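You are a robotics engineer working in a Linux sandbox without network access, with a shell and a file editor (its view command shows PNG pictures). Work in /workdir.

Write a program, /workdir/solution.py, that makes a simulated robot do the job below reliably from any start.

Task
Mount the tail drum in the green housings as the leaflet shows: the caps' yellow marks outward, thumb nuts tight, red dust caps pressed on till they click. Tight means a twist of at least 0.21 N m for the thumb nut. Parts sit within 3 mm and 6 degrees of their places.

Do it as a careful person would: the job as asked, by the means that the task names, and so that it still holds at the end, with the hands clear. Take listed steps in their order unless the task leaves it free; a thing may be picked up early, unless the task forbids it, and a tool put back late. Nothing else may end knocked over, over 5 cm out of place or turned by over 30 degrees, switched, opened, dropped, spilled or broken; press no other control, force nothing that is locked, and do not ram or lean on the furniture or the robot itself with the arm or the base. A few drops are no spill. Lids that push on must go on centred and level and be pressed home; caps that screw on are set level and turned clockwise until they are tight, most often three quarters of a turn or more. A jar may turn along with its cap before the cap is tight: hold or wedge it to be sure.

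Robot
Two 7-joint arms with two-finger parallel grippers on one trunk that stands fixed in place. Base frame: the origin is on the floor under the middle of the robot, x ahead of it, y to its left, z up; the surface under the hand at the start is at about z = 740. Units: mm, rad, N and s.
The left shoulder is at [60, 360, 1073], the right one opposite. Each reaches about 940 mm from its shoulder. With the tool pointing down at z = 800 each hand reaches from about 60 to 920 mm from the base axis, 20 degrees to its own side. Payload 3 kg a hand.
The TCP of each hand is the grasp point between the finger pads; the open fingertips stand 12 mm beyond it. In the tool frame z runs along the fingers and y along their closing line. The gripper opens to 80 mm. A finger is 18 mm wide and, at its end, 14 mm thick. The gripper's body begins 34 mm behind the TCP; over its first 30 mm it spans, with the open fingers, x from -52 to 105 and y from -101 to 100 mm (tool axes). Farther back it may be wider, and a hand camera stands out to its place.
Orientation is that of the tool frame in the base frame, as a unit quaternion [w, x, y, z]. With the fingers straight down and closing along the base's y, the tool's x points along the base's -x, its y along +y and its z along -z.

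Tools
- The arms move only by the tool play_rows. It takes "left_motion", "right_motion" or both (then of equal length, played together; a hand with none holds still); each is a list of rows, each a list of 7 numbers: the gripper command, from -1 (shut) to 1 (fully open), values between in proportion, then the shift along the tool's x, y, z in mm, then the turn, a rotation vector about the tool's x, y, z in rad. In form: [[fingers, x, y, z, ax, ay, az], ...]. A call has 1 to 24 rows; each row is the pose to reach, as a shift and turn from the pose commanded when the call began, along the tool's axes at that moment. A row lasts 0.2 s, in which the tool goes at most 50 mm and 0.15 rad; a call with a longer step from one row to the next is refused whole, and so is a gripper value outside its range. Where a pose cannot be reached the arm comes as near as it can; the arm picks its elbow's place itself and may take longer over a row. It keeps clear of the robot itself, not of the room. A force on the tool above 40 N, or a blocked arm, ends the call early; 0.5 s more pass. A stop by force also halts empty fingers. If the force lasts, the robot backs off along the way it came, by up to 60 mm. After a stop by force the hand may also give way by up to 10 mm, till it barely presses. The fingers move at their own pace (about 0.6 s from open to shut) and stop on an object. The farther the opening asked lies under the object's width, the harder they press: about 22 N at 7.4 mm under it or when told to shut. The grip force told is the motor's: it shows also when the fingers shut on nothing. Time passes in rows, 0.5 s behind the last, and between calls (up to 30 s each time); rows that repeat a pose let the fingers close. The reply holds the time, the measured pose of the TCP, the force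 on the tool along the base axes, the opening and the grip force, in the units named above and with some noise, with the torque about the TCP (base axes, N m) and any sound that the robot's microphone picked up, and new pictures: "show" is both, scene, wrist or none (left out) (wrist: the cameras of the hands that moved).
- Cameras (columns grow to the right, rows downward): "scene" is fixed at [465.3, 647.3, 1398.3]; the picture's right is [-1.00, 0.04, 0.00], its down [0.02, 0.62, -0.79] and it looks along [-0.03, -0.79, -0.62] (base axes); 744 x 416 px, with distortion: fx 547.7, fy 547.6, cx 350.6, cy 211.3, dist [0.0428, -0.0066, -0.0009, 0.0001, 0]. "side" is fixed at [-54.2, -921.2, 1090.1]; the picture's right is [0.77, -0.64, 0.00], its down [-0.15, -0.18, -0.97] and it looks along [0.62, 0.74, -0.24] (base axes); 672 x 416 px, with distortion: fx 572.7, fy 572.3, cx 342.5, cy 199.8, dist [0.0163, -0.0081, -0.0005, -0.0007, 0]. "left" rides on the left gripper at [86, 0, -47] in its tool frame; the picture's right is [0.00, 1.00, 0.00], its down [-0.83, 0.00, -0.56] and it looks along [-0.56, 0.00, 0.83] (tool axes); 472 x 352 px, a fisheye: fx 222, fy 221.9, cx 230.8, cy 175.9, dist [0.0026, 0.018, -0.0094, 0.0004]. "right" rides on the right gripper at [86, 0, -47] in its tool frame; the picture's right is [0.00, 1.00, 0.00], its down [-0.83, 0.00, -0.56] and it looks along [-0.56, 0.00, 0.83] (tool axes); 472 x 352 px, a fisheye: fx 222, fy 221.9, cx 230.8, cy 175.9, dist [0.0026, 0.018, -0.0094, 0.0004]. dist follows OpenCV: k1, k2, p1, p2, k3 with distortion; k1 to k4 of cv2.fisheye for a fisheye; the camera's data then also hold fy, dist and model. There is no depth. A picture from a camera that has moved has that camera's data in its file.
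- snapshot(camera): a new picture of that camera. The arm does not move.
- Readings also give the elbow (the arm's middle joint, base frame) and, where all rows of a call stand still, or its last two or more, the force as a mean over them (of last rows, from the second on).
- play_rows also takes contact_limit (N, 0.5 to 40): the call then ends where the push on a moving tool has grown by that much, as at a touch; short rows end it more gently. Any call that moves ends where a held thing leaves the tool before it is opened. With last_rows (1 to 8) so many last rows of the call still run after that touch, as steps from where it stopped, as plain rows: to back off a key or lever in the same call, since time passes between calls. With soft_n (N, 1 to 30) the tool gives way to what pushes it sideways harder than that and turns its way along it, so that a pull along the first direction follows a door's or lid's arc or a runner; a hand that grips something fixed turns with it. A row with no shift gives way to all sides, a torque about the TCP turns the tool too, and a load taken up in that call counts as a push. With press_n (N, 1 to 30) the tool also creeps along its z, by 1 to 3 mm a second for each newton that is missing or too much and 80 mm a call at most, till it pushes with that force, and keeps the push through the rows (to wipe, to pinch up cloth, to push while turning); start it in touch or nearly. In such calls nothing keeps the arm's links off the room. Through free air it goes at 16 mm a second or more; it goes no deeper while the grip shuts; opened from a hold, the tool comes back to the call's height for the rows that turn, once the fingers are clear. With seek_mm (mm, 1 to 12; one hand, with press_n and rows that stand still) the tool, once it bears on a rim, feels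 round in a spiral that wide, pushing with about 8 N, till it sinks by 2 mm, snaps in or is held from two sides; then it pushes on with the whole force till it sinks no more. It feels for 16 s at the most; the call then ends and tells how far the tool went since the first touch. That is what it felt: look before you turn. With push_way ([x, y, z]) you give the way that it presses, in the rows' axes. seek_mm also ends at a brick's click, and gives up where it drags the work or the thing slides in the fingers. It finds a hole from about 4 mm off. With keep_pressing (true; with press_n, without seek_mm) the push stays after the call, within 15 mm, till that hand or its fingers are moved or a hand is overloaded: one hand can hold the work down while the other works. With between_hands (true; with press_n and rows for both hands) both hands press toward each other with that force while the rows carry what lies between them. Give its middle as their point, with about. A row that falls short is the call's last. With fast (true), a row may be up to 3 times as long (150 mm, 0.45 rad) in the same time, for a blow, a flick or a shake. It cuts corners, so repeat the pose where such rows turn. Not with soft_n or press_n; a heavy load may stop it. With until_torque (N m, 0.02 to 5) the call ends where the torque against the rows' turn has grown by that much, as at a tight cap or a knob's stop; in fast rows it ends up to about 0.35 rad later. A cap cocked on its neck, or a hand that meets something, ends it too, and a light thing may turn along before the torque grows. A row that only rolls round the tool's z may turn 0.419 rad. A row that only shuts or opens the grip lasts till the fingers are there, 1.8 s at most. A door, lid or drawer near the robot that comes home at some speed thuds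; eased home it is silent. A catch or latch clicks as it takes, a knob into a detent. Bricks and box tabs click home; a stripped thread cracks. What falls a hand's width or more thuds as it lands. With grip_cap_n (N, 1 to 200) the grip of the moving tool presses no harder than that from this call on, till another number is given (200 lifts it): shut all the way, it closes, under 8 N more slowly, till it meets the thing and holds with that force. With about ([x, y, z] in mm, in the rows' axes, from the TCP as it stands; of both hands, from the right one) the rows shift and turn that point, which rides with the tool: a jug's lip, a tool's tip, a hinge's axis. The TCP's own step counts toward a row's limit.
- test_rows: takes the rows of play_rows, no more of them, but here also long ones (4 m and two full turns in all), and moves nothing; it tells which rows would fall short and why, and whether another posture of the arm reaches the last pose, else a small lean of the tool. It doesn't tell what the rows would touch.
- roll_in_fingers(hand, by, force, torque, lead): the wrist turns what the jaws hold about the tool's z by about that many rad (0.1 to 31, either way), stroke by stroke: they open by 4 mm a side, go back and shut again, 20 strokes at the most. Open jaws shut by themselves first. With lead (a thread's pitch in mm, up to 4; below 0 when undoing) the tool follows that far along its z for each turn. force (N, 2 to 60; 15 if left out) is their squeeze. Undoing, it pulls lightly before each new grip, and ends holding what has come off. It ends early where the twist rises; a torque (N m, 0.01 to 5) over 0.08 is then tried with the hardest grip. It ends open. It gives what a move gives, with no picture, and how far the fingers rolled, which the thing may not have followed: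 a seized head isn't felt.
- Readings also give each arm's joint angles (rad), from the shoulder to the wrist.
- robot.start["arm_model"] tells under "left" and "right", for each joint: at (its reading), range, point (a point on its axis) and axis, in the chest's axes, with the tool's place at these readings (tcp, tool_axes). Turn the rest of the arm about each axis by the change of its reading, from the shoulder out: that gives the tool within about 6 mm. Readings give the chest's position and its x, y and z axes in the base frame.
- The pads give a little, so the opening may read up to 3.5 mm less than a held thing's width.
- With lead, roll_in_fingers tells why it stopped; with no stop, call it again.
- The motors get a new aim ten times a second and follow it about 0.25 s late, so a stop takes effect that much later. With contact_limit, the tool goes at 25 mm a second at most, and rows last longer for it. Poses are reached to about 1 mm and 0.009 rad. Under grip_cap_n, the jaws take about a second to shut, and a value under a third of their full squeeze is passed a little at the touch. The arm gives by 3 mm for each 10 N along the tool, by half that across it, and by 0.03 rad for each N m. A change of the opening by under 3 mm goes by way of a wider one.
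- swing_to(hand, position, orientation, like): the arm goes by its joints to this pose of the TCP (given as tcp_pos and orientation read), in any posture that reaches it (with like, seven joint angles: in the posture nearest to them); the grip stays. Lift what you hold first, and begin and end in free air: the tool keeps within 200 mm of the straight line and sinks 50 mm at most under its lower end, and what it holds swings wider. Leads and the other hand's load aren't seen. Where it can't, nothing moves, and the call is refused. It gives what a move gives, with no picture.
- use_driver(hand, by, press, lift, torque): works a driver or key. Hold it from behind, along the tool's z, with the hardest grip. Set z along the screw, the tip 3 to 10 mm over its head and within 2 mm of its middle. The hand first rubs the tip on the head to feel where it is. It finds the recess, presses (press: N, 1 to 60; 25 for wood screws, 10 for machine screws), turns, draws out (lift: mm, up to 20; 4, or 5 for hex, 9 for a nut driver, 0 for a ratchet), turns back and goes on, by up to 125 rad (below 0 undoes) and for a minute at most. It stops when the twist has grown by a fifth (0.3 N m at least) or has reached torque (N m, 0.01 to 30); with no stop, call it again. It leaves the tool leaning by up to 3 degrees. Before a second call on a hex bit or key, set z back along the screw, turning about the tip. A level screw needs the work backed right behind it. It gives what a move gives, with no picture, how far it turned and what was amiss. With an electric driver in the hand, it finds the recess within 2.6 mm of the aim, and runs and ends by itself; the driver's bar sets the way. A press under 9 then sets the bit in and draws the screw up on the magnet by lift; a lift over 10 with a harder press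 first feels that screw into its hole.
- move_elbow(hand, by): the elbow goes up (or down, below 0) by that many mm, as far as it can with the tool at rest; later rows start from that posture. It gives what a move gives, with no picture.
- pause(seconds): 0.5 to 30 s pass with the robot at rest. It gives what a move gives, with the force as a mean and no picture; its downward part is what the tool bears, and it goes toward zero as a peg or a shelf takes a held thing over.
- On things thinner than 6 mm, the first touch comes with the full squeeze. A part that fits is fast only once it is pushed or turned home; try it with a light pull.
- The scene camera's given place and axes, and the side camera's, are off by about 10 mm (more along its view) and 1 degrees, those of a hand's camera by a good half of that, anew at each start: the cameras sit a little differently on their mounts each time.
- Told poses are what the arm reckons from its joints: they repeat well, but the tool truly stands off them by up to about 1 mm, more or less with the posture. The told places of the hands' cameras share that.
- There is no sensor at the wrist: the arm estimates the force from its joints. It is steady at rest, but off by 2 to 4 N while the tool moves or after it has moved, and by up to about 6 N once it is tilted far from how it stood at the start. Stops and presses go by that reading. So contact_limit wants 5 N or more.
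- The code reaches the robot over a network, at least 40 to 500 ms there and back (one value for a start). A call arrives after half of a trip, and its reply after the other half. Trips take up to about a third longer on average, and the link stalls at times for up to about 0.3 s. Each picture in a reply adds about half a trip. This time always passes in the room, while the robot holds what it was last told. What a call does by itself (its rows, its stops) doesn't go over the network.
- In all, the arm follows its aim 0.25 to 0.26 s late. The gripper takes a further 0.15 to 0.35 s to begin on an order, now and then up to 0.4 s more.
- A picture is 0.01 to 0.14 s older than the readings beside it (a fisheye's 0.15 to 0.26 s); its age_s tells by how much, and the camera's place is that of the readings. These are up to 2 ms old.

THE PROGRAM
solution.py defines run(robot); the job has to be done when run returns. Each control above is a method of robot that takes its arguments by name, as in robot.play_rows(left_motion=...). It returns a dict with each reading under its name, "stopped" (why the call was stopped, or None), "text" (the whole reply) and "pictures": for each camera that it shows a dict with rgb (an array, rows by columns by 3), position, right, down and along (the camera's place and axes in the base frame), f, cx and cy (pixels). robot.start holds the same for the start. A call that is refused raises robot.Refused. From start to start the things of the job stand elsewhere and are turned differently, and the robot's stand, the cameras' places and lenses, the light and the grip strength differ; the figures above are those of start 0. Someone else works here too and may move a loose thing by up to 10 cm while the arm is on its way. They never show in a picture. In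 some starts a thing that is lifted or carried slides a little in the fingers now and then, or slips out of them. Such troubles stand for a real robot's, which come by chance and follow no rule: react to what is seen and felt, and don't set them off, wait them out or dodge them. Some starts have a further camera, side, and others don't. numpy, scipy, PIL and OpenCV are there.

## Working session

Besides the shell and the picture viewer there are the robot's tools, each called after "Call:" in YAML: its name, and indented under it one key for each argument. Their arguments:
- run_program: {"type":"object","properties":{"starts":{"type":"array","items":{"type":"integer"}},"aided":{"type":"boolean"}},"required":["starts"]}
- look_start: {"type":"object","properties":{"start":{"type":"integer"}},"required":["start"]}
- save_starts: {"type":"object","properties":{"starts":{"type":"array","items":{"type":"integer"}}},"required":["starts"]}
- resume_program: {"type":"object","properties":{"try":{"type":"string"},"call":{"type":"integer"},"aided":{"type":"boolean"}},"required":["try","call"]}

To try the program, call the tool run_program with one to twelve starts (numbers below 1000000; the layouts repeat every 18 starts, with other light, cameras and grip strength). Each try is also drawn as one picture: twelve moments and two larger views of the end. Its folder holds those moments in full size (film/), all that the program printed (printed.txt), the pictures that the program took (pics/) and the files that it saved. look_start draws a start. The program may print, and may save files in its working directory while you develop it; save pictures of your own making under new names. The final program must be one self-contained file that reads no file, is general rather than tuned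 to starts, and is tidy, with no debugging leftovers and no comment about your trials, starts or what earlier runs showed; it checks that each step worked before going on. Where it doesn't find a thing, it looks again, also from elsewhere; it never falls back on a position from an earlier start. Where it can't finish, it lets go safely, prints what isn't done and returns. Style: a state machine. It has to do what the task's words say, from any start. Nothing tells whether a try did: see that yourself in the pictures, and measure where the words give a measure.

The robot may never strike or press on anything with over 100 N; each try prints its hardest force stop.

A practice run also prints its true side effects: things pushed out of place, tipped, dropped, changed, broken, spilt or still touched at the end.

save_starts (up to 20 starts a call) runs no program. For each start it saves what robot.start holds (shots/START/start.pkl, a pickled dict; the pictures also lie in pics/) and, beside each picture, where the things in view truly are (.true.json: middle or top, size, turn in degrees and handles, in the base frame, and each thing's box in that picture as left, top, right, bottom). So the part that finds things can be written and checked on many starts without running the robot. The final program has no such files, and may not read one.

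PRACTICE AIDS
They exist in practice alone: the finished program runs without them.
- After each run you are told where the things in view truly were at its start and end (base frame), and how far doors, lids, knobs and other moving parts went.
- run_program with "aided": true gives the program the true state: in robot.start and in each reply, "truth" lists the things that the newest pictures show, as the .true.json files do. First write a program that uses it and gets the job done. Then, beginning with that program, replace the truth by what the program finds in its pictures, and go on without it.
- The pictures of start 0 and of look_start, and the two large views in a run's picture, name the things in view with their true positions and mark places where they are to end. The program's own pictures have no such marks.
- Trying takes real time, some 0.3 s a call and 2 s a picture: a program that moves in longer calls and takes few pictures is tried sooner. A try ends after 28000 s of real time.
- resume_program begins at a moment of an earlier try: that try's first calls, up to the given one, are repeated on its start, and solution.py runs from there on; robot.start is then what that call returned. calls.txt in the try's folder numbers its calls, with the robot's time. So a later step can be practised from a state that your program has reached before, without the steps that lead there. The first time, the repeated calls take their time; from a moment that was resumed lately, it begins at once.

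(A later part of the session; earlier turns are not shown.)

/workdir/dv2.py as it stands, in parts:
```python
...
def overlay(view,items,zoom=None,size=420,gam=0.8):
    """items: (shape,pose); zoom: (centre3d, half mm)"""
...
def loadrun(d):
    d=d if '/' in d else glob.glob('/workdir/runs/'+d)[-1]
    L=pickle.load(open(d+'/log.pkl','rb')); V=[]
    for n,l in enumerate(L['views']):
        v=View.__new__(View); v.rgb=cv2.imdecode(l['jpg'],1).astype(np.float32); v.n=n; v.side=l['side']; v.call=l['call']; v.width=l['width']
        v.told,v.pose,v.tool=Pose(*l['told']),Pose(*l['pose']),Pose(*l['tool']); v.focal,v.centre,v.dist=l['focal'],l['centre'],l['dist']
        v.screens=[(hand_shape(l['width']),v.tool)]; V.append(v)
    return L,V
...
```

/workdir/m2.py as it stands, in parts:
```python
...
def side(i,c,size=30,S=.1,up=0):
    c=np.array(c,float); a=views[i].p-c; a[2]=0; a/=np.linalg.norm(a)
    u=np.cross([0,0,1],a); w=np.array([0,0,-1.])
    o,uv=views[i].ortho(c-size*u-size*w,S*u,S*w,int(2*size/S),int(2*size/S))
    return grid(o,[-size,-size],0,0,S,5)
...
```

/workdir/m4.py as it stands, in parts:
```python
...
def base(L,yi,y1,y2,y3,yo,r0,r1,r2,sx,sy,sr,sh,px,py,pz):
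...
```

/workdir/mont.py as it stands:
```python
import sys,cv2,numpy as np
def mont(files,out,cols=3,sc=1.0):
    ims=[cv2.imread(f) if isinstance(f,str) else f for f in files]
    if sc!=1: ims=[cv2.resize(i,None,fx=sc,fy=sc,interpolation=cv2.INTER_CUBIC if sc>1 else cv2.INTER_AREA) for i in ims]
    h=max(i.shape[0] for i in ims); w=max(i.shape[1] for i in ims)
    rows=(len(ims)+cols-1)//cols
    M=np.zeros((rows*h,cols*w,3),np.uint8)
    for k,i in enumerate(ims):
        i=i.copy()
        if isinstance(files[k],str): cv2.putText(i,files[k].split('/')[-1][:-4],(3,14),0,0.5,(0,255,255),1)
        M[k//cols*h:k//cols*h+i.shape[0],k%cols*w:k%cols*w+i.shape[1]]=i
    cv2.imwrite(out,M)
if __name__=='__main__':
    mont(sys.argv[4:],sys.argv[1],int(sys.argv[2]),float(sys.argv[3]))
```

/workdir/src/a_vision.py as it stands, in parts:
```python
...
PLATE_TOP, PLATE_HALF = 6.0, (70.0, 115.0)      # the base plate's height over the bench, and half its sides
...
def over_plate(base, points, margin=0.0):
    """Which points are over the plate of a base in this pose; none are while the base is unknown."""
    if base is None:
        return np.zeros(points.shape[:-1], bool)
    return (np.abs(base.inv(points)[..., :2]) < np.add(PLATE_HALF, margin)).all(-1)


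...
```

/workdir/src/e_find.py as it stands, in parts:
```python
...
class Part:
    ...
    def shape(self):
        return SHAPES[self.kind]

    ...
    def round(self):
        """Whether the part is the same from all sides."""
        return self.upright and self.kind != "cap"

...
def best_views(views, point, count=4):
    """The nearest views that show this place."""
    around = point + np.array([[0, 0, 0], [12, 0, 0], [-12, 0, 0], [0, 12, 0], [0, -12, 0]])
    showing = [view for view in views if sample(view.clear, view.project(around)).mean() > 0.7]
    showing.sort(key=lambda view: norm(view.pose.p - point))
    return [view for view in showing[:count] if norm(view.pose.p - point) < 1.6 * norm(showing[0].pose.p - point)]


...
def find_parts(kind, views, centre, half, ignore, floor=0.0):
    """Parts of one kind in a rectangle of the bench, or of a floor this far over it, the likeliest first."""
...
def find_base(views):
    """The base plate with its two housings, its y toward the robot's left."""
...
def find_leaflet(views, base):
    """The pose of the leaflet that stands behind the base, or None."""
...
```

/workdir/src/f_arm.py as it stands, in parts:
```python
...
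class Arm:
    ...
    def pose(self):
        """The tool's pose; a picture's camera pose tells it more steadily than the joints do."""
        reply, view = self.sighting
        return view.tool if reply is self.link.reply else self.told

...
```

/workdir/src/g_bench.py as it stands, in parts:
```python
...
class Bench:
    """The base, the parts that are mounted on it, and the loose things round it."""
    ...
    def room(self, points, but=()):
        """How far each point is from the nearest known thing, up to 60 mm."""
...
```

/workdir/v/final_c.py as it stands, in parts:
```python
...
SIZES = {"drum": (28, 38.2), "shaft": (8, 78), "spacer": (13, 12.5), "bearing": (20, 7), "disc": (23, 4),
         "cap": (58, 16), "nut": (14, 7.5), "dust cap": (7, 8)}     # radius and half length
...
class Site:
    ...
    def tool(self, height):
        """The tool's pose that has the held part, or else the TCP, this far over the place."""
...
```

```bash
cd /workdir; sed -n 25,62p src/c_parts.py; sed -n 1,25p src/a_vision.py; cat > t19.py <<'E'
import sys,glob,pickle
exec(open('/workdir/cl.py').read().split("if __name__")[0])
exec(open('/workdir/dv2.py').read())
ims=[]
for s in (100,101,103,104,102):
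    L,V=loadrun('069_start%d'%s)
    print(s,len(V),[(v.n,v.side[0],v.call,int(v.tool.p[2])) for v in V][20:50])
E
python t19.py
```

```text
            shape.line([-58, b * y, 0], [-58, b * y, floor], [58, b * y, floor], [58, b * y, 0])
        for a in (-1, 1):
            shape.box([a * 20.2, b * inner, floor], [a * 58, b * outer, 0])
            shape.line(*[[a * x, b * y, 0] for x, y in outline])
            shape.line([a * 58, b * inner, floor], [a * 58, b * outer, floor])
            shape.cylinder(4, 0, STUD_TOP, 0.8, at=(a * STUD_X, b * HOUSING_Y), rims=(1,))
    return shape


def cap_shape():
    """A housing cap; the origin is the middle of its foot, the yellow marks are on its +y side."""
    shape, hump = Shape(), 31.0
    start = np.arcsin(FLANGE / hump)
    waist = hump * np.cos(start)
    for a in (-1, 1):
        shape.box([a * 20, -16, 0], [a * 58, 16, FLANGE]).arc([a * STUD_X, 0, FLANGE], 4.55)
        shape.line(*[[a * x, y, FLANGE] for x, y in ((waist, -16), (58, -16), (58, 16), (waist, 16), (waist, -16))])
        shape.line([a * 21, -16, 0], [a * 58, -16, 0], [a * 58, 16, 0], [a * 21, 16, 0])
        shape.line([a * 58, 11.5, FLANGE], [a * 25, 11.5, FLANGE], [a * 25, 16, FLANGE])
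        shape.arc([0, a * 16, 0], hump, EX, EZ, start, np.pi - start)
        for y in (-16, 16):
            shape.line([a * 58, y, 0], [a * 58, y, FLANGE])
    shape.box([-21, -16, 14], [21, 16, 22.5]).box([-13, -16, 20], [13, 16, 28.5])
    return shape.cylinder(3.1, 36, NIPPLE_TOP, 1, rims=(1,))


def hand_shape(opening):
    """The gripper in its tool's axes."""
    shape, gap = Shape(), opening / 2
    for side in (-1, 1):
        for thick, near, far, low, high in ((9, 0, 14, -10, 12), (9, 3, 19, -17, -9), (10, 8, 26, -25, -16),
                                            (12, 14, 32, -36, -24)):
            shape.box([-thick, side * (gap + near), low], [thick, side * (gap + far), high])
    return shape.box([-33, -101, -34], [33, 101, -110]).box([-52, -35, -34], [33, 35, -110])


CAMERA_BODY = Shape().box([30, -32, -34], [105, 32, -85])
BASE = base_shape()
"""Mounts the conveyor tail drum in its housings with two arms and the hand cameras."""
import itertools
from contextlib import suppress
from dataclasses import dataclass
from enum import Enum
from functools import cached_property, lru_cache
from typing import NamedTuple, Sequence

import cv2
import numpy as np
from scipy import ndimage
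from scipy.optimize import least_squares
from scipy.spatial import cKDTree
from scipy.spatial.transform import Rotation

DEG = np.pi / 180
EX, EY, EZ = np.eye(3)
HANDS = ("left", "right")
BENCH = 740.0
PLATE_TOP, PLATE_HALF = 6.0, (70.0, 115.0)      # the base plate's height over the bench, and half its sides


# ---------------------------------------------------------------- geometry

def unit(v):
100 52 [(20, 'l', 12, 1000), (21, 'r', 12, 999), (22, 'l', 13, 999), (23, 'r', 13, 999), (24, 'l', 14, 999), (25, 'r', 14, 1000), (26, 'l', 18, 829), (27, 'l', 20, 759), (28, 'l', 30, 999), (29, 'r', 30, 999), (30, 'l', 31, 999), (31, 'r', 31, 1000), (32, 'l', 32, 999), (33, 'r', 32, 1000), (34, 'l', 33, 1000), (35, 'r', 33, 999), (36, 'l', 36, 999), (37, 'r', 36, 999), (38, 'l', 37, 999), (39, 'r', 37, 1000), (40, 'l', 38, 1000), (41, 'r', 38, 999), (42, 'l', 39, 1000), (43, 'r', 39, 999), (44, 'l', 42, 999), (45, 'r', 42, 1000), (46, 'l', 43, 999), (47, 'r', 43, 999), (48, 'l', 44, 999), (49, 'r', 44, 1000)]
101 52 [(20, 'l', 12, 1000), (21, 'r', 12, 999), (22, 'l', 13, 1000), (23, 'r', 13, 1000), (24, 'l', 14, 999), (25, 'r', 14, 999), (26, 'l', 18, 826), (27, 'l', 20, 755), (28, 'l', 30, 1000), (29, 'r', 30, 999), (30, 'l', 31, 999), (31, 'r', 31, 999), (32, 'l', 32, 999), (33, 'r', 32, 1000), (34, 'l', 33, 1000), (35, 'r', 33, 1000), (36, 'l', 36, 998), (37, 'r', 36, 999), (38, 'l', 37, 999), (39, 'r', 37, 999), (40, 'l', 38, 999), (41, 'r', 38, 1000), (42, 'l', 39, 1000), (43, 'r', 39, 1000), (44, 'l', 42, 998), (45, 'r', 42, 999), (46, 'l', 43, 999), (47, 'r', 43, 999), (48, 'l', 44, 1000), (49, 'r', 44, 1000)]
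103 52 [(20, 'l', 12, 999), (21, 'r', 12, 999), (22, 'l', 13, 999), (23, 'r', 13, 999), (24, 'l', 14, 1001), (25, 'r', 14, 999), (26, 'l', 18, 824), (27, 'l', 20, 755), (28, 'l', 30, 998), (29, 'r', 30, 1000), (30, 'l', 31, 999), (31, 'r', 31, 999), (32, 'l', 32, 1000), (33, 'r', 32, 999), (34, 'l', 33, 999), (35, 'r', 33, 999), (36, 'l', 36, 999), (37, 'r', 36, 1001), (38, 'l', 37, 1000), (39, 'r', 37, 999), (40, 'l', 38, 1000), (41, 'r', 38, 1000), (42, 'l', 39, 1000), (43, 'r', 39, 999), (44, 'l', 42, 1000), (45, 'r', 42, 999), (46, 'l', 43, 999), (47, 'r', 43, 1000), (48, 'l', 44, 1000), (49, 'r', 44, 1000)]
104 67 [(20, 'l', 12, 999), (21, 'r', 12, 1000), (22, 'l', 13, 999), (23, 'r', 13, 999), (24, 'l', 14, 1000), (25, 'r', 14, 999), (26, 'l', 18, 835), (27, 'l', 20, 765), (28, 'l', 30, 999), (29, 'r', 30, 1000), (30, 'l', 31, 1000), (31, 'r', 31, 1000), (32, 'l', 32, 999), (33, 'r', 32, 1000), (34, 'l', 33, 1000), (35, 'r', 33, 1000), (36, 'l', 37, 830), (37, 'l', 39, 929), (38, 'l', 41, 929), (39, 'l', 43, 830), (40, 'l', 45, 929), (41, 'l', 47, 930), (42, 'l', 50, 1000), (43, 'r', 50, 1000), (44, 'l', 51, 999), (45, 'r', 51, 999), (46, 'l', 52, 1000), (47, 'r', 52, 1000), (48, 'l', 53, 1000), (49, 'r', 53, 999)]
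102 159 [(20, 'l', 12, 998), (21, 'r', 12, 999), (22, 'l', 13, 1000), (23, 'r', 13, 999), (24, 'l', 14, 999), (25, 'r', 14, 1000), (26, 'l', 18, 822), (27, 'l', 20, 754), (28, 'l', 32, 999), (29, 'r', 32, 1001), (30, 'l', 33, 1000), (31, 'r', 33, 999), (32, 'l', 34, 1000), (33, 'r', 34, 1000), (34, 'l', 35, 999), (35, 'r', 35, 999), (36, 'l', 39, 831), (37, 'l', 41, 855), (38, 'l', 43, 854), (39, 'l', 45, 830), (40, 'l', 47, 776), (41, 'l', 49, 776), (42, 'r', 54, 830), (43, 'r', 56, 930), (44, 'r', 58, 930), (45, 'r', 60, 830), (46, 'r', 62, 760), (47, 'l', 72, 845), (48, 'l', 74, 929), (49, 'l', 76, 930)]
```

```bash
cd /workdir; cat src/h_hands.py; cat src/k_job.py
```

```text
# ---------------------------------------------------------------- taking things and putting them down

AWKWARD = 4.5
OFFERING_POSTURE = [0.2, 0.25, 0.2, 2.25, 1.75, 1.15, -2.5]
# How a part is taken from the other hand: the tool's roll, its axis that lies along the part's, the depth, the width.
PASSING = {"disc": (30, EY, 26, 8), "nut": (100, EZ, 9, 28)}


class Hands:
    """Both arms at the bench: they look round, take parts and carry them over to each other."""

    def __init__(self, robot):
        self.link = Link(robot)
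        self.arms, self.bench = self.link.arms, None

    def other(self, arm):
        return self.arms[arm is self.arms[0]]

    def look_from(self, poses):
        """Takes both arms to these poses, or as near as they reach, and gives their views."""
        return self.link.play({arm: arm.route(arm.nearest(pose), CRUISE - 40) for arm, pose in zip(self.arms, poses)}, True)

    def locate_base(self):
        views = []
        for x, y in ((480, 230), (620, 330), (380, 160)):
            views += self.look_from([Pose([x, arm.sign * y, BENCH + 280], down(0, 10 * DEG)) for arm in self.arms])
            base = find_base(views)
            if base:
                return base.pose
        raise Trouble("the base with the green housings is not in sight")

    def calibrate(self, base):
        """Finds how each camera sits on its hand, from looks at the wood on either side of the base."""
        stops = ((50, 18, 50, -45), (50, 0, -50, 45), (-20, 15, -35, -60), (-20, 0, 35, 60),
                 (-95, 18, -65, 0), (-95, 0, 65, 0), (-165, 15, 0, 65), (-165, 0, 0, -65))
        pending = list(self.arms)
        for ahead, aside in ((-110, 240), (-20, 270)):
            centres = [np.array([*(base.p[:2] + [ahead, arm.sign * aside]), BENCH + 135]) for arm in self.arms]
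            views = [self.look_from([Pose(centre + [dx, arm.sign * dy, 0], down(arm.sign * yaw * DEG, pitch * DEG))
                                     for arm, centre in zip(self.arms, centres)]) for yaw, pitch, dx, dy in stops]
            for arm, own, centre in zip(self.arms, zip(*views), centres):
                error = mount_error(own, centre) if arm in pending else None
                if error:
                    arm.camera_error = error
                    pending.remove(arm)
            if not pending:
                return
        raise Trouble("the hand cameras could not be calibrated")

    def look_round(self, arms, wanted, round_number=0):
        """Looks over the bench from above, each round from other places, and finds the base and these parts."""
        views, shift = [], (0, 45, -45)[round_number % 3]
        self.link.base = self.bench.base
        for arm in arms:
            arm.unwind()
        for ahead, sideways in ((-130, 115), (60, 115), (60, -115), (-130, -115)):
            poses = {arm: Pose([*(self.bench.base.p[:2] + [ahead + shift, 235 * arm.sign + sideways]), BENCH + 260],
                               down(0, 15 * DEG)) for arm in arms}
            if len(arms) == 1:
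                self.make_way(arms[0], poses[arms[0]].p)
            views += self.link.play({arm: arm.route(arm.nearest(pose)) for arm, pose in poses.items()}, True)
        base = find_base(views)
        if base and base.support > 0.3:
            self.bench.base = base.pose
        self.bench.leaflet = self.link.leaflet = find_leaflet(views, self.bench.base) or self.bench.leaflet
        self.bench.take_stock(views, wanted)

    def make_way(self, arm, spot):
        """Takes the other arm out of the way of work at this spot."""
        other = self.other(arm)
        if other.bears_drum:
            wanted = other.sign * (spot[1] - other.pose.p[1]) + 240
            if wanted > 10:
                other.move(other.pose.shifted(other.sign * wanted * EY), step=30)
        else:
            aside = other.home.shifted(other.sign * max(0, other.sign * (spot[1] - other.home.p[1]) + 350) * EY)
            if norm(other.pose.p - aside.p) > 20:
                other.travel(aside)

    def stand_clear(self):
        """Lifts the hands and takes them to their own sides, first the one that is at work."""
        for arm in sorted(self.arms, key=lambda arm: arm.sign * arm.pose.p[1]):
            if not arm.held and arm.grip == -1 and arm.width > 3:
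                arm.let_go()
            arm.rise()
            if not arm.bears_drum and arm.sign * arm.pose.p[1] < 200:
                arm.travel(arm.home)

    def sight(self, arm, part, view):
        """Renews the part's pose from a close view; it takes more looks if the part has been moved or is in doubt."""
        close = max((appraise(part.kind, part.pose, [view], off) for off in (3, 5)), key=lambda seen: seen.merit)
        seen = close = polished(close, [view])
        good = close.merit >= part.good_sight
        if part.in_doubt or not good:
            spot = part.pose.p * [1, 1, 0] + (BENCH + (115 if good else 190)) * EZ
            yaw = heading(spot - arm.shoulder)
            views = [arm.travel(arm.nearest(Pose(spot + 45 * side * level(yaw + np.pi / 2), down(yaw, 10 * DEG))),
                                CRUISE - 55, look=True) for side in (-1, 1)]
            seen = self.bench.find_again(part, views + [view] * good)
            if seen and not good and norm(seen.pose.p - close.pose.p) < 3:
                part.good_sight = max(0.8 * close.merit, 0.12)
        if seen is None:
            self.bench.loose.remove(part)
            raise Trouble(f"a {part.kind} is not where it was")
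        part.pose, part.merit, part.in_doubt = seen.pose, seen.merit, False

    def pick(self, grasp):
        """Takes the part and lifts it; False if it has to be tried in another way."""
        arm, part, expected = grasp.arm, grasp.part, grasp.part.pose
        self.make_way(arm, grasp.tool.p)
        if self.bench.hemmed_in(grasp):
            self.draw_out(arm, part)
            return False
        arm.set_opening(grasp.opening)
        path = arm.plan(grasp.tool @ Pose(-HOVER * EZ), onward=[grasp.tool])
        if path is None:
            self.bench.failed.append((arm, grasp.tool))
            return False
        first = arm.play(path, look=True)
        self.bench.remember([first])
        self.sight(arm, part, first)
        change = part.pose @ expected.inv
        if arm.look() is not first or not part.pose.near(expected, 8, 12):
            return False
        tool = change @ grasp.tool
        arm.move(tool @ Pose(-(HOVER - 5) * EZ))
        second = arm.feel(tool, look=True)
        spread = [1.5, 1.5, 0.6, 0.5, 0.5, 0.01 if part.round else 2]
        lying = fit(part.shape, part.pose, [first, second], spread).pose
        in_place = fit(part.shape, lying, [second], spread, reaches=(2, 1.5)).support > 0.25
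        if in_place and norm(arm.pose.p - tool.p) < 3.5:
            arm.fingers(0)
            if abs(arm.width - grasp.way.width + 1) < 3:
                self.bench.loose.remove(part)
                arm.take_up(Part(part.kind, between_pads(second.tool.inv @ lying, grasp.way.point)), grasp.to_mount)
                arm.move(arm.pose.shifted(30 * EZ), step=10)
                return True
            arm.fingers(grasp.opening)
        self.bench.failed.append((arm, tool))
        arm.move(tool @ Pose(-HOVER * EZ), step=20)
        return False

    def draw_out(self, arm, part):
        """Sets the shut fingertips on top of a part and draws it a little toward open bench."""
        way = self.bench.way_out(part)
        points = part.pose(part.shape.cloud)
        top = np.array([*points[:, :2].mean(0), points[:, 2].max() + 12]) + 3 * way
        tool = min((Pose(top, down(heading(way) + yaw)) for yaw in np.arange(4) * np.pi / 2),
                   key=lambda tool: self.bench.awkwardness(arm, tool, 0.0, [part]) - 2 * abs(tool.R[:, 1] @ way))
        arm.set_opening(0)
        arm.travel(tool.shifted(25 * EZ))
        arm.feel(tool.shifted(-4 * EZ), slack=6)
        arm.play([arm.pose] * 4 + between(arm.pose, arm.pose.shifted(24 * way), 1.5), press_n=6)
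        part.pose, part.in_doubt = part.pose.shifted(20 * way), True
        self.sight(arm, part, arm.move(arm.pose.shifted(HOVER * EZ), step=15, look=True))

    def best_grasp(self, kind, parts, takers, gone=()):
        """A grasp to mount one of these parts, or else one to move it if it lies badly for the takers."""
        grasps = self.bench.grasps(parts, takers, gone=gone)[:1]
        if not grasps or grasps[0].cost > AWKWARD:
            free = [arm for arm in self.arms if not arm.held]
            grasps += self.bench.grasps(parts, free, to_mount=False)[:1]
        if not grasps:
            raise Trouble(f"no {kind} is seen within reach")
        return min(grasps, key=lambda grasp: grasp.cost - 2 * grasp.to_mount)

    def bring_near(self, part, taker, gone):
        """Moves a part to a free place if the taker cannot take it well where it lies once some things are gone."""
        for _ in range(6):
            grasp = self.best_grasp(part.kind, [part], [taker], gone)
            if grasp.to_mount:
                return
            if self.pick(grasp):
                self.put_down(grasp.arm, taker)
                return
        raise Trouble(f"a {part.kind} could not be moved")

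    def fetch(self, kind, takers, suits=lambda part: True):
        """Has one of these arms take a part of this kind as it has to be mounted, and gives that arm."""
        for _ in range(12):
            for arm in self.arms:
                if arm.held and wrong_side_up(arm.held):
                    self.hand_over(arm)
            for arm in self.arms:
                if arm.holds(kind) and arm in takers and arm.ready_to_mount:
                    return arm
                if arm.held and not arm.bears_drum:
                    self.put_down(arm, takers[0])
            self.pick(self.best_grasp(kind, list(filter(suits, self.bench.lying(kind))), takers))
        raise Trouble(f"no {kind} could be taken")

    def hand_over(self, giver):
        """Passes a flat disc or an upturned nut in the air to the other hand, which takes it from its proper side."""
        taker, kind = self.other(giver), giver.held.kind
        roll, lead, depth, width = PASSING[kind]
        self.make_way(giver, self.meeting_point())
        offer = Pose(self.meeting_point() + 30 * EZ, down(-giver.sign * np.pi / 2, -78 * DEG))
        giver.travel(Pose(offer.p + 120 * giver.sign * EY, down(-giver.sign * np.pi / 2)), step=30)
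        giver.swing(offer, OFFERING_POSTURE)
        view = giver.travel(offer, look=True, step=30)
        part = view.tool @ giver.check_hold(view)
        R = down(0, 0, giver.sign * roll * DEG)
        R = turn_between(R @ lead, part.axis * np.sign(part.axis @ R @ lead)) @ R
        tool = Pose(part.p - depth * R[:, 2], R)
        taker.set_opening(width + 2 * PLAY)
        taker.travel(tool @ Pose(-1.5 * HOVER * EZ))
        taker.move(tool @ Pose(-35 * EZ), step=20)
        taker.feel(tool)
        taker.fingers(0)
        if abs(taker.width - width + 1) < 3:
            taker.take_up(Part(kind, between_pads(taker.pose.inv @ part)), kind == "disc")
            giver.let_go()
        else:
            taker.fingers(width + 2 * PLAY)
        taker.move(taker.pose @ Pose(-1.5 * HOVER * EZ), step=15)
        giver.travel(giver.home, offer.p[2] - 10)
        if giver.held:
            raise Trouble(f"the {kind} did not pass from hand to hand")

    def meeting_point(self):
        return np.array([max(510, self.bench.base.p[0] - 110), 0, BENCH + 245])

    def put_down(self, arm, taker):
        """Sets what the arm holds on bare bench, where and as the taker can take it well."""
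        kind, bench = arm.held.kind, self.bench

        def cost(tool):
            part = Part(kind, tool @ arm.held.pose)
            tips_up = part.fallen and part.tilt < 80
            later = [0] if part.round or tips_up else [grasp.cost for grasp in bench.grasps([part], [taker], not part.fallen)]
            return bench.awkwardness(arm, tool, min(80.0, round(arm.width + 12))) + min(later + [10])

        spots = bench.free_spots(SHAFT_END if kind == "drum" else max(SIZES[kind]), [arm, taker])
        for tolerated in (1, 2, 3, 4, 6, 10, 20):
            spot, spots = spots[0], spots[np.linalg.norm(spots - spots[0], axis=1) > 50]
            tool = min((resting_tool(arm.held, spot, yaw) for yaw in np.arange(0, 360, 30) * DEG), key=cost)
            if cost(tool) > 1 + tolerated:
                continue
            self.make_way(arm, tool.p)
            view = arm.travel(tool.shifted(HOVER * EZ), look=True, step=30)
            held = arm.check_hold(view)
            below = view.project(spot + SIZES[kind][0] * FAN)
            if sample(view.clear - view.bare_wood, below).mean() < 0.3 + 0.1 * tolerated:
                lowest = (tool @ held)(arm.held.shape.cloud)[:, 2].min()
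                tool = tool.shifted((BENCH - lowest - 0.3) * EZ)
                arm.move(tool.shifted(12 * EZ), step=20)
                arm.feel(tool)
                bench.loose.append(Part(kind, arm.pose @ held, in_doubt=kind in (*STANDING, "drum", "disc")))
                arm.let_go()
                arm.move(arm.pose @ Pose(-HOVER * EZ), step=15)
                return
        raise Trouble(f"there is no room to set the {kind} down")


def wrong_side_up(held):
    return held.upright if held.kind == "disc" else held.kind == "nut" and held.tilt < 30


def resting_tool(held, spot, yaw):
    """The tool's pose, turned by this yaw, in which what it holds rests level on the spot.

    A part that had fallen over gets as near to its proper rest as the hand can lean, and tips the rest of the way
    when let go.
    """
    axis = DOWN @ held.pose.axis
    if held.kind == "drum" and held.upright:
        R = down(yaw, LEAN_OVER)
    elif held.kind in STANDING and abs(axis[1]) < 0.5 and not wrong_side_up(held):
        R = down(yaw, np.clip(np.arctan2(-axis[0], axis[2]), LEAN_BACK, LEAN_OVER))
    else:
        flat = np.sign(axis[2]) * EZ if held.upright else unit(axis * [1, 1, 0])
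        R = turn(yaw * EZ) @ turn_between(axis, flat) @ DOWN
    below = (Pose(R=R) @ held.pose)(held.shape.cloud)[:, 2].min()
    return Pose(spot - R @ held.pose.p * [1, 1, 0] - below * EZ, R)


def between_pads(pose, point=(0, 0, 0)):
    """A part's pose in the tool's axes once the pads have squared it and centred this point of it."""
    square = max(pose.R.T, key=lambda axis: abs(axis[1]))
    if abs(pose.axis[1]) < 0.5 and abs(square[1]) < 0.98:
        spin = turn_between(pose.axis, unit(pose.axis * [1, 0, 1]))
    else:
        spin = turn_between(square, np.sign(square[1]) * EY)
    return Pose(pose(point) * [1, 0, 1], spin @ pose.R) @ Pose(-np.array(point))


# ---------------------------------------------------------------- the job

SIDES = (1, -1)
NUTS = [Seat("nut", side, stud) for side in SIDES for stud in (-1, 1)]
TRIES_PER_STEP, TRIES_IN_ALL = 5, 24


class State(Enum):
    SURVEY = "finding the base and the parts"
    DRUM = "taking up the drum"
    SHAFT = "putting the shaft through the drum"
    RINGS = "putting on the spacers and bearings"
    SEAT = "setting the drum into the housings"
    DISCS = "fitting the end discs"
    CAPS = "fitting the caps"
    NUTS = "fitting and tightening the thumb nuts"
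    DUST_CAPS = "pressing on the dust caps"
    INSPECT = "the last look at the work"
    CHECK = "looking whether a part sits on its seat"
    RECOVER = "looking round again"
    FINISH = "letting go and clearing the hands"
    END = "nothing"


class Job:
    """The state machine: each state does one piece of work, checks it, and names the next state."""

    def __init__(self, robot):
        self.hands = Hands(robot)
        self.stack = Stack(self.hands)
        self.tight, self.inspected, self.troubles = set(), False, []
        self.unchecked = None       # the seat that was last worked on, until it has had a look
        self.states = {
            State.SURVEY: self.survey, State.DRUM: self.take_drum, State.SHAFT: self.insert_shaft,
            State.RINGS: self.thread_ring, State.SEAT: self.seat_drum, State.DISCS: self.fit_disc,
            State.CAPS: self.fit_cap, State.NUTS: self.fit_nut, State.DUST_CAPS: self.fit_dust_cap,
            State.INSPECT: self.inspect, State.CHECK: self.check,
            State.RECOVER: self.recover, State.FINISH: self.finish,
        }

    def run(self):
        state = State.SURVEY
        while state is not State.END:
            try:
                state = self.states[state]() or self.due()
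            except Trouble as trouble:
                print(f"While {state.value}: {trouble}.")
                state = self.after_trouble(state)

    def after_trouble(self, state):
        self.troubles.append(self.progress())
        if state is State.FINISH:
            return State.END
        if self.troubles.count(self.troubles[-1]) > TRIES_PER_STEP or len(self.troubles) > TRIES_IN_ALL:
            return State.FINISH
        return State.RECOVER if self.hands.bench else State.SURVEY

    # ---- what is done and what is left

    def progress(self):
        """A count that changes with each piece of work that is done."""
        bench = self.hands.bench
        if bench and bench.mounted:
            return len(ON_DRUM) + len(bench.mounted) + len(self.tight)
        return bool(bench) + (self.stack.shaft is not None) + len(self.stack.rings)

    def empty_seats(self, kind):
        return [Seat(kind, side) for side in SIDES if Seat(kind, side) not in self.hands.bench.mounted]

    def next_seat(self, kind):
        """The next empty seat of this kind; it gets a look afterwards, whatever becomes of its part."""
        self.unchecked = self.empty_seats(kind)[0]
        return self.unchecked

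    def left_to_do(self):
        """The states whose work is not done, in the leaflet's order."""
        bench, stack = self.hands.bench, self.stack
        if bench is None:
            return [state for state in State if state not in (State.CHECK, State.RECOVER, State.FINISH, State.END)]
        loose = Seat("shaft") not in bench.mounted
        open_work = {
            State.CHECK: self.unchecked,
            State.DRUM: loose and not stack.holder.bears_drum,
            State.SHAFT: loose and stack.shaft is None,
            State.RINGS: loose and len(stack.rings) < 4,
            State.SEAT: Seat("drum") not in bench.mounted,
            State.DISCS: self.empty_seats("disc"),
            State.CAPS: self.empty_seats("cap"),
            State.NUTS: len(self.tight) < len(NUTS),
            State.DUST_CAPS: self.empty_seats("dust cap"),
            State.INSPECT: not self.inspected,
        }
        return [state for state, is_open in open_work.items() if is_open]

    def due(self):
        return (self.left_to_do() + [State.FINISH])[0]

    def still_loose(self):
        """How many parts of each kind should lie on the bench."""
        used = [seat.kind for seat in self.hands.bench.mounted] + [arm.held.kind for arm in self.hands.arms if arm.held]
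        if "shaft" not in used:
            used += [kind for kind, _ in self.stack.rings] + ["shaft"] * (self.stack.shaft is not None)
        return {kind: count - used.count(kind) for kind, count in COUNTS.items()}

    def arms_for(self, seat):
        """The arms that can work at this seat with ease, that of its own side first."""
        arms = sorted(self.hands.arms, key=lambda arm: -arm.sign * seat.side)
        tool = Pose(self.hands.bench.base(seat.pose.p) + 20 * EZ, DOWN)
        return arms[:1] + [arm for arm in arms[1:] if arm.stretch(tool) < FULL_STRETCH - 35]

    # ---- the states

    def survey(self):
        base = self.hands.locate_base()
        self.hands.calibrate(base)
        self.hands.bench = Bench(base)
        self.hands.look_round(self.hands.arms, COUNTS)

    def take_drum(self):
        hands, stack = self.hands, self.stack
        for kind in ("shaft", *RINGS):
            if len(hands.bench.lying(kind)) < self.still_loose()[kind]:
                raise Trouble(f"a {kind} is not in sight")
            for part in hands.bench.lying(kind):
                hands.bring_near(part, stack.feeder, gone=hands.bench.lying("drum") + hands.bench.lying("shaft"))
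        hands.fetch("drum", [stack.holder])
        stack.settle()
        stack.present()

    def insert_shaft(self):
        self.hands.fetch("shaft", [self.stack.feeder])
        self.stack.insert_shaft()

    def thread_ring(self):
        stack = self.stack
        kind, end = next(place for place in RING_ORDER if place not in stack.rings)
        stack.set_shaft()
        self.hands.fetch(kind, [stack.feeder], lambda part: end == FAR or not part.upright)
        stack.thread(end)

    def seat_drum(self):
        self.unchecked = Seat("drum")
        if self.stack.holder.bears_drum:
            seat_drum(self.hands, self.stack)

    def fit_disc(self):
        """The first disc then backs its bearing while the second bearing is pushed in."""
        seat = self.next_seat("disc")
        arms = self.arms_for(seat)
        for arm in [arm for arm in arms if not arm.held][:1]:
            push_bearing(self.hands, arm, seat.side)
        mount_disc(self.hands, self.hands.fetch("disc", arms), seat)

    def fit_cap(self):
        seat = self.next_seat("cap")
        mount_cap(self.hands, self.hands.fetch("cap", self.arms_for(seat)), seat)

    def fit_nut(self):
        seat = next(seat for seat in NUTS if seat not in self.tight)
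        arm = self.arms_for(seat)[0]
        if seat not in self.hands.bench.mounted:
            arm = self.hands.fetch("nut", self.arms_for(seat))
            start_nut(self.hands, arm, seat)
        twist = tighten_nut(self.hands, arm, seat)
        cinch_nut(self.hands, arm, seat)
        if twist < TIGHT:
            print(f"The fingers slip on the {seat} at about {twist:.2f} N m; it is as tight as they can turn it.")
        self.tight.add(seat)

    def fit_dust_cap(self):
        seat = self.next_seat("dust cap")
        mount_dust_cap(self.hands, self.hands.fetch("dust cap", self.arms_for(seat)), seat)

    def inspect(self):
        """Looks over each housing; what is not on its seat becomes open work again."""
        mounted = self.hands.bench.mounted
        for side in SIDES:
            arm = self.arms_for(Seat("cap", side))[0]
            site = Site(self.hands, arm, Seat("cap", side).pose, [-side * np.pi / 2])
            arm.set_opening(80)
            for seat in [seat for seat in mounted if seat.side == side and seat.kind in ("nut", "dust cap")]:
                if not site.shows_seated(seat, 100, [1, 1, 2, 2, 2, 0.01]):
                    mounted.remove(seat)
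                    self.tight.discard(seat)
                    raise Trouble(f"the {seat} is not seen on its seat")
        self.inspected = True

    def check(self):
        """Notes a part as mounted if it is seen on its seat."""
        hands, seat = self.hands, self.unchecked
        arm = min(self.arms_for(seat), key=lambda arm: norm(arm.pose.p - hands.bench.base.p))
        seated = not any(arm.held for arm in hands.arms) and is_seated(hands, arm, seat)
        self.unchecked = None
        if not seated:
            raise Trouble(f"the {seat} is not seen on its seat as the leaflet shows it")
        hands.bench.mounted |= {seat, *ON_DRUM}

    def recover(self):
        """Lifts the hands clear and looks anew at the last seat, for the base and for the parts that are left."""
        hands, stack = self.hands, self.stack
        hands.stand_clear()
        if self.unchecked:
            with suppress(Trouble):
                self.check()
            hands.stand_clear()
        if stack.holder.bears_drum:
            wanted = {kind: count for kind, count in self.still_loose().items() if kind in ("shaft", *RINGS)}
            hands.look_round([stack.feeder], wanted, len(self.troubles))
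        else:
            self.stack = Stack(hands)
            hands.look_round(hands.arms, self.still_loose(), len(self.troubles))

    def finish(self):
        left = self.left_to_do()
        print("Not done: " + "; ".join(state.value for state in left) + "." if left else "The tail drum is mounted.")
        self.hands.stand_clear()
        for arm in reversed(self.hands.arms):
            if arm.held:
                self.hands.put_down(arm, arm)
            arm.travel(arm.home)
        return State.END


def run(robot):
    Job(robot).run()
```

```bash
cd /workdir; sed -n 1,25p src/c_parts.py; cat cl.py | head -30; cat > t19.py <<'E'
import sys,glob,pickle
exec(open('/workdir/cl.py').read().split("if __name__")[0])
exec(open('/workdir/dv2.py').read())
ims=[]
for s,c in ((100,(25,-30)),(101,(45,35)),(103,(0,0)),(104,(-40,10)),(102,(-30,-40))):
    L,V=loadrun('069_start%d'%s)
    W=V[28:36]; B=find_base(W).pose
    p=B([*c,-30])
    for v in best_views(W,p)[:2]:
        ims.append(overlay(v,[],(p,90),330))
mont(ims,'/workdir/v/a.png',5)
E
python t19.py
```

```text
# ---------------------------------------------------------------- the parts of the kit

AXIS_HEIGHT = 44.0                  # of the drum's axis and the housings' tops, over the bench
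HOUSING_Y, STUD_X, STUD_TOP = 75.8, 46.0, 37.5
GROOVE_Y = 83.3
FLANGE, NIPPLE_TOP = 22.0, 45.5     # over the cap's foot
NIPPLE_WIDTH = 7.0


def base_shape():
    """The plate with both housings; the origin is the middle of the drum's axis, which is y."""
    shape, floor = Shape(), -38.0
    inner, outer = HOUSING_Y - 16, HOUSING_Y + 16
    shape.box([-70, -115, -AXIS_HEIGHT], [70, 115, floor])
    shape.line(*[[70 * a, 115 * b, floor] for a, b in ((1, 1), (1, -1), (-1, -1), (-1, 1), (1, 1))])
    outline = ((58, inner), (13.7, inner), (13.7, 64), (20.2, 64), (20.2, 79), (23.2, 79), (23.2, 87.6),
               (20.2, 87.6), (20.2, outer), (58, outer), (58, inner))
    for b in (-1, 1):
        shape.box([-58, b * inner, floor], [58, b * outer, -23.2])
        for radius, y in ((13.7, inner), (13.7, 64), (20.2, 79), (20.2, 87.6), (20.2, outer)):
            shape.arc([0, b * y, 0], radius, EX, -EZ, 0, np.pi)
        for y in (inner, outer):
            shape.line([-58, b * y, 0], [-58, b * y, floor], [58, b * y, floor], [58, b * y, 0])
# offline access to the pictures of a clean run, with its own calibration
exec(open('/workdir/lc.py').read())
import json,os
_H,_J,_st=lc('061_start89',68)
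MOUNT={a.side:a.mount for a in _H.arms}
def names(run,side): return sorted(os.path.basename(f)[:-5] for f in glob.glob(f'/workdir/runs/{run}/pics/*_{side}.json'))
def raw(run,name,width=80):
    d=json.load(open(f'/workdir/runs/{run}/pics/{name}.json')); d['rgb']=cv2.imread(f'/workdir/runs/{run}/pics/{name}.png')[:,:,::-1]
    v=View(d); v.name=name; v.tool=v.told@MOUNT[name.split('_')[1]].inv; v.screens=[(hand_shape(width),v.tool)]; return v
def calib(run):
    f=f'/workdir/v/cal_{run}.pkl'
    if not os.path.exists(f):
        out={}
        for side in HANDS:
            vs=[raw(run,n) for n in names(run,side)[1:14]]
            own=[v for v in vs if abs(v.tool.p[2]-BENCH-135)<4][:8]
            e=mount_error(own,np.mean([v.tool.p for v in own],0)) or Pose()
            out[side]=(e.p,e.R)
        pickle.dump(out,open(f,'wb'))
    return {s:Pose(*e) for s,e in pickle.load(open(f,'rb')).items()}
def pic(run,name,width=80):
    v=raw(run,name,width); v.pose=v.told@calib(run)[name.split('_')[1]]; return v
def truth(run,name):
    n=int(run.split('start')[1])%18
    T={}
    for f in glob.glob(f'/workdir/shots/{n}/pics/*.true.json'):
        d=json.load(open(f))
        for t in (d if isinstance(d,list) else d.get('things',d)): T[t['name'],tuple(t.get('centre',()))]=t
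    return [t for (k,_),t in T.items() if k==name]
if __name__=='__main__':Traceback (most recent call last):
  File "/workdir/t19.py", line 7, in <module>
    W=V[28:36]; B=find_base(W).pose
                  ~~~~~~~~~^^^
  File "/workdir/src/e_find.py", line 233, in find_base
    score, place = best_pattern(views, grid, np.arange(-88, 90, 4) * DEG, plate)
                   ~~~~~~~~~~~~^^^^^^^^^^^^^^^^^^^^^^^^^^^^^^^^^^^^^^^^^^^^^^^^^
  File "/workdir/src/e_find.py", line 218, in best_pattern
    plans = plan_view(views, grid, [tint for tint, _ in pattern(0, 0)])
  File "/workdir/src/e_find.py", line 73, in plan_view
    total += weight[..., None] * np.stack([sample(view.tints[tint], pixels) for tint in tints], -1)
                                                  ^^^^^^^^^^
    val = self.func(instance)
  File "/workdir/src/a_vision.py", line 137, in tints
    wooden, plate = ramp(np.hypot(red, 0.7 * (yellow - 0.02)), 0.17, 0.09), self.map_of(self.meets_plate)
                                                                            ~~~~~~~~~~~^^^^^^^^^^^^^^^^^^
  File "/workdir/src/a_vision.py", line 163, in map_of
    return cv2.resize(test(self.rays(pixels)).astype(np.float32), (columns, rows))
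                      ~~~~^^^^^^^^^^^^^^^^^^^
  File "/workdir/src/a_vision.py", line 166, in meets_plate
    return over_plate(self.base, on_plane(self.pose, rays, BENCH + PLATE_TOP))
                      ^^^^^^^^^
AttributeError: 'View' object has no attribute 'base'
```

View /workdir/v/a.png

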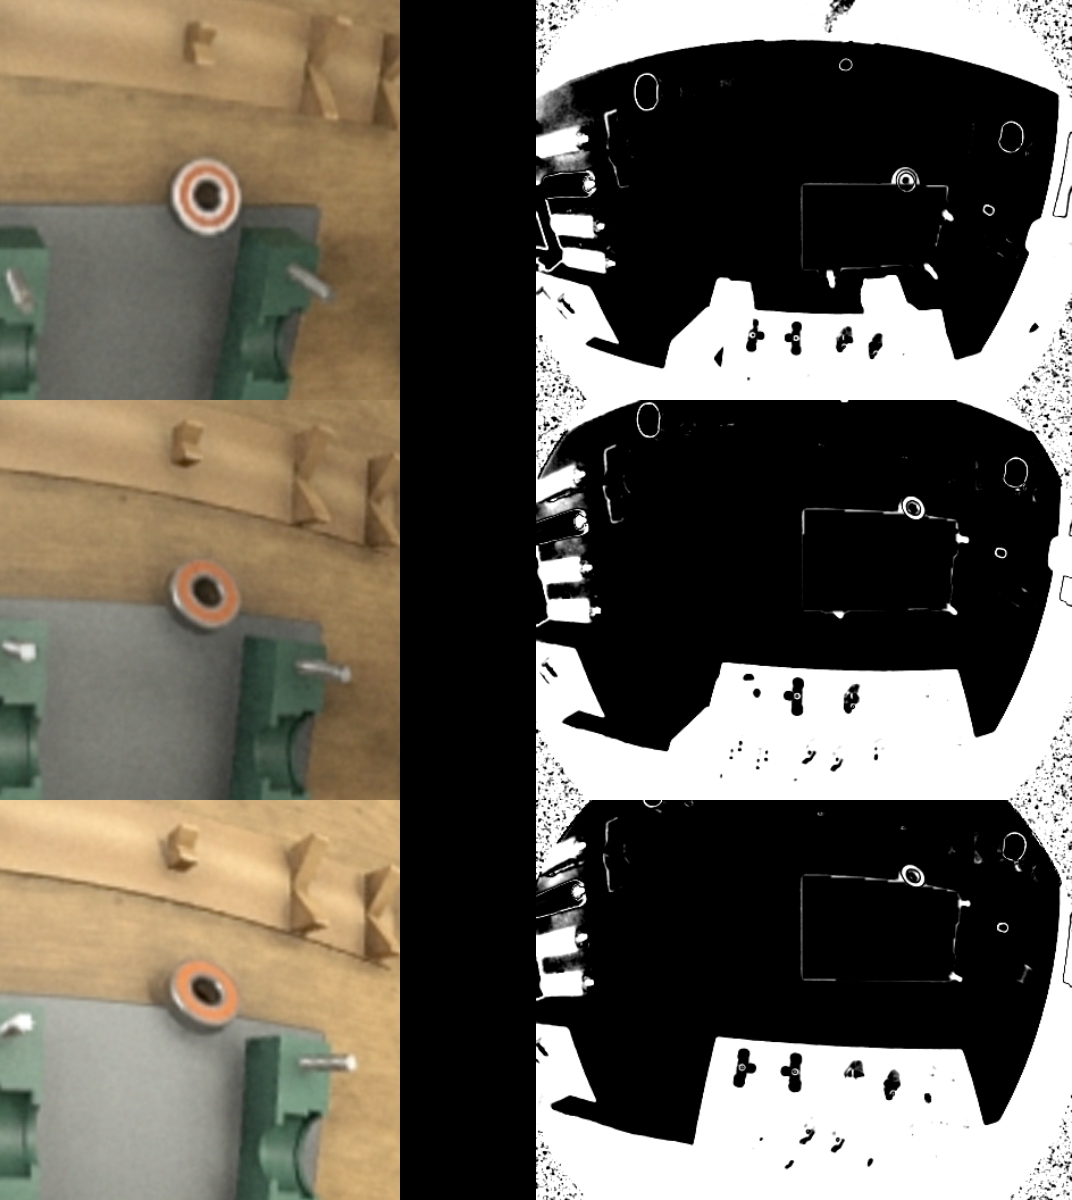

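```bash
cd /workdir; sed -i 's/v.screens=\[(hand_shape(l\[.width.\]),v.tool)\]; V.append(v)/v.screens=[(hand_shape(l["width"]),v.tool)]; v.base=None; V.append(v)/' dv2.py; python t19.py; ls -la v/a.png
```

```text
-rw-r--r-- 1 agent agent 1066332 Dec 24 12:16 v/a.png
```

View /workdir/v/a.png

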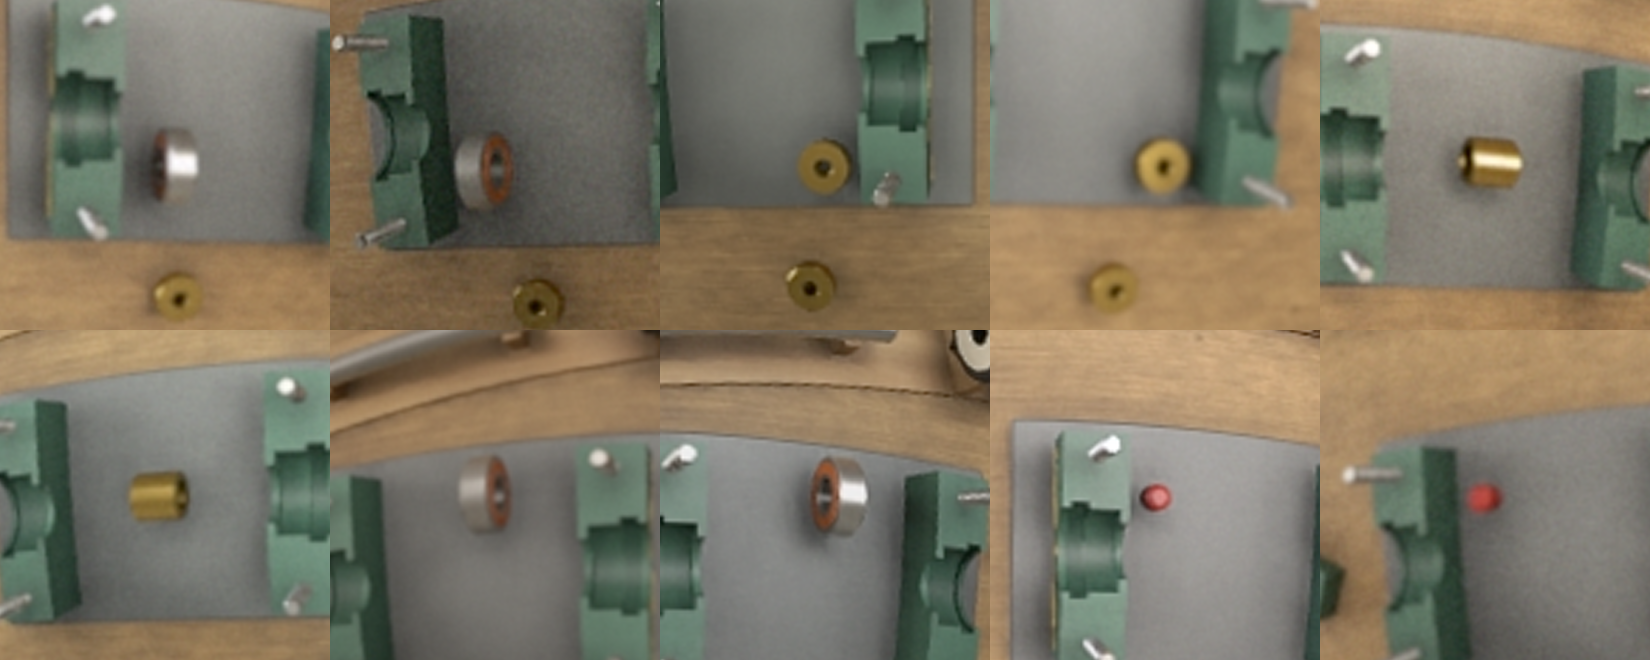

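```bash
cd /workdir; sed -i 's/^PLATE_TOP, PLATE_HALF = 6.0/PLATE_TOP, PLATE_HALF = 8.0/' src/a_vision.py; cat > t20.py <<'E'
import sys,glob,pickle,time
exec(open('/workdir/cl.py').read().split("if __name__")[0])
exec(open('/workdir/dv2.py').read())
for s,k,c in ((100,'bearing',(25,-30)),(101,'nut',(45,35)),(103,'spacer',(0,0)),(104,'bearing',(-40,10)),(102,'dust cap',(-30,-40)))[int(sys.argv[1])::2]:
    L,V=loadrun('069_start%d'%s)
    W=V[28:36]; B=Bench(find_base(W).pose); B.leaflet=find_leaflet(W,B.base)
    for v in V: v.base=B.base; v.__dict__.pop('tints',None)
    p=B.base([*c,-30]); print(s,k,p)
    f=lambda F:' '.join('(%d,%d,%d)%.2f'%(*q.pose.p,q.merit) for q in F)
    t=time.time()
    print('  bench',f([q for q in find_parts(k,W,B.base.p[:2]-[20,0],(335,500),B.covered) if q.merit>.12]),'%.1fs'%(time.time()-t)); t=time.time()
    F=find_parts(k,W,B.base.p[:2],(160,160),lambda spot: not over_plate(B.base,spot,max(SIZES[k])),PLATE_TOP)
    print('  plate',f(F),[round(B.room(q.pose(q.shape.core)).min(),1) for q in F],'%.1fs'%(time.time()-t),flush=True)
E
python t20.py 0 > /tmp/a0 & python t20.py 1 > /tmp/a1; wait; cat /tmp/a0 /tmp/a1
```

```text
100 bearing [583.83 -10.64 754.16]
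  bench (492,-164,759)0.45 (395,-58,760)0.28 (401,38,760)0.23 (399,-10,760)0.22 (764,186,760)0.18 (723,-204,760)0.18 (729,-128,760)0.17 (635,-468,747)0.14 (405,168,746)0.13 (732,-76,760)0.13 (404,-463,746)0.13 4.0s
  plate (581,-3,768)0.10 [np.float64(3.7)] 0.4s
103 spacer [609.88  18.27 754.14]
  bench (389,-83,753)0.50 (601,-267,752)0.37 (782,246,753)0.36 (723,95,752)0.32 (672,-200,752)0.32 (600,220,753)0.22 (685,214,752)0.20 (605,-218,753)0.19 3.2s
  plate (608,17,761)0.63 [np.float64(3.6)] 0.4s
102 dust cap [480.56 -69.86 754.07]
  bench (450,112,747)0.58 (419,-507,746)0.17 1.6s
  plate (481,-69,755)0.58 [np.float64(2.8)] 0.5s
101 nut [553.82 -93.09 754.13]
  bench (349,233,747)0.77 (625,-107,747)0.58 (287,-325,747)0.51 (602,224,753)0.41 (374,-300,753)0.36 (526,96,754)0.29 (442,78,754)0.28 (474,-355,750)0.27 (454,-439,754)0.26 10.7s
  plate (552,-92,755)0.52 (545,-227,762)0.11 (470,-230,759)0.09 (546,-30,761)0.08 (470,-31,761)0.07 [np.float64(2.7), np.float64(-0.7), np.float64(-2.7), np.float64(-1.6), np.float64(-3.0)] 4.0s
104 bearing [469.4  -69.09 754.25]
  bench (285,-36,760)0.64 (391,-165,759)0.22 (375,-58,760)0.22 (239,-84,760)0.18 (381,-118,759)0.17 (239,236,760)0.16 (354,-568,746)0.15 (240,-249,760)0.15 (582,-567,746)0.12 3.4s
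  plate (470,-68,768)0.22 [np.float64(3.7)] 0.3s
```

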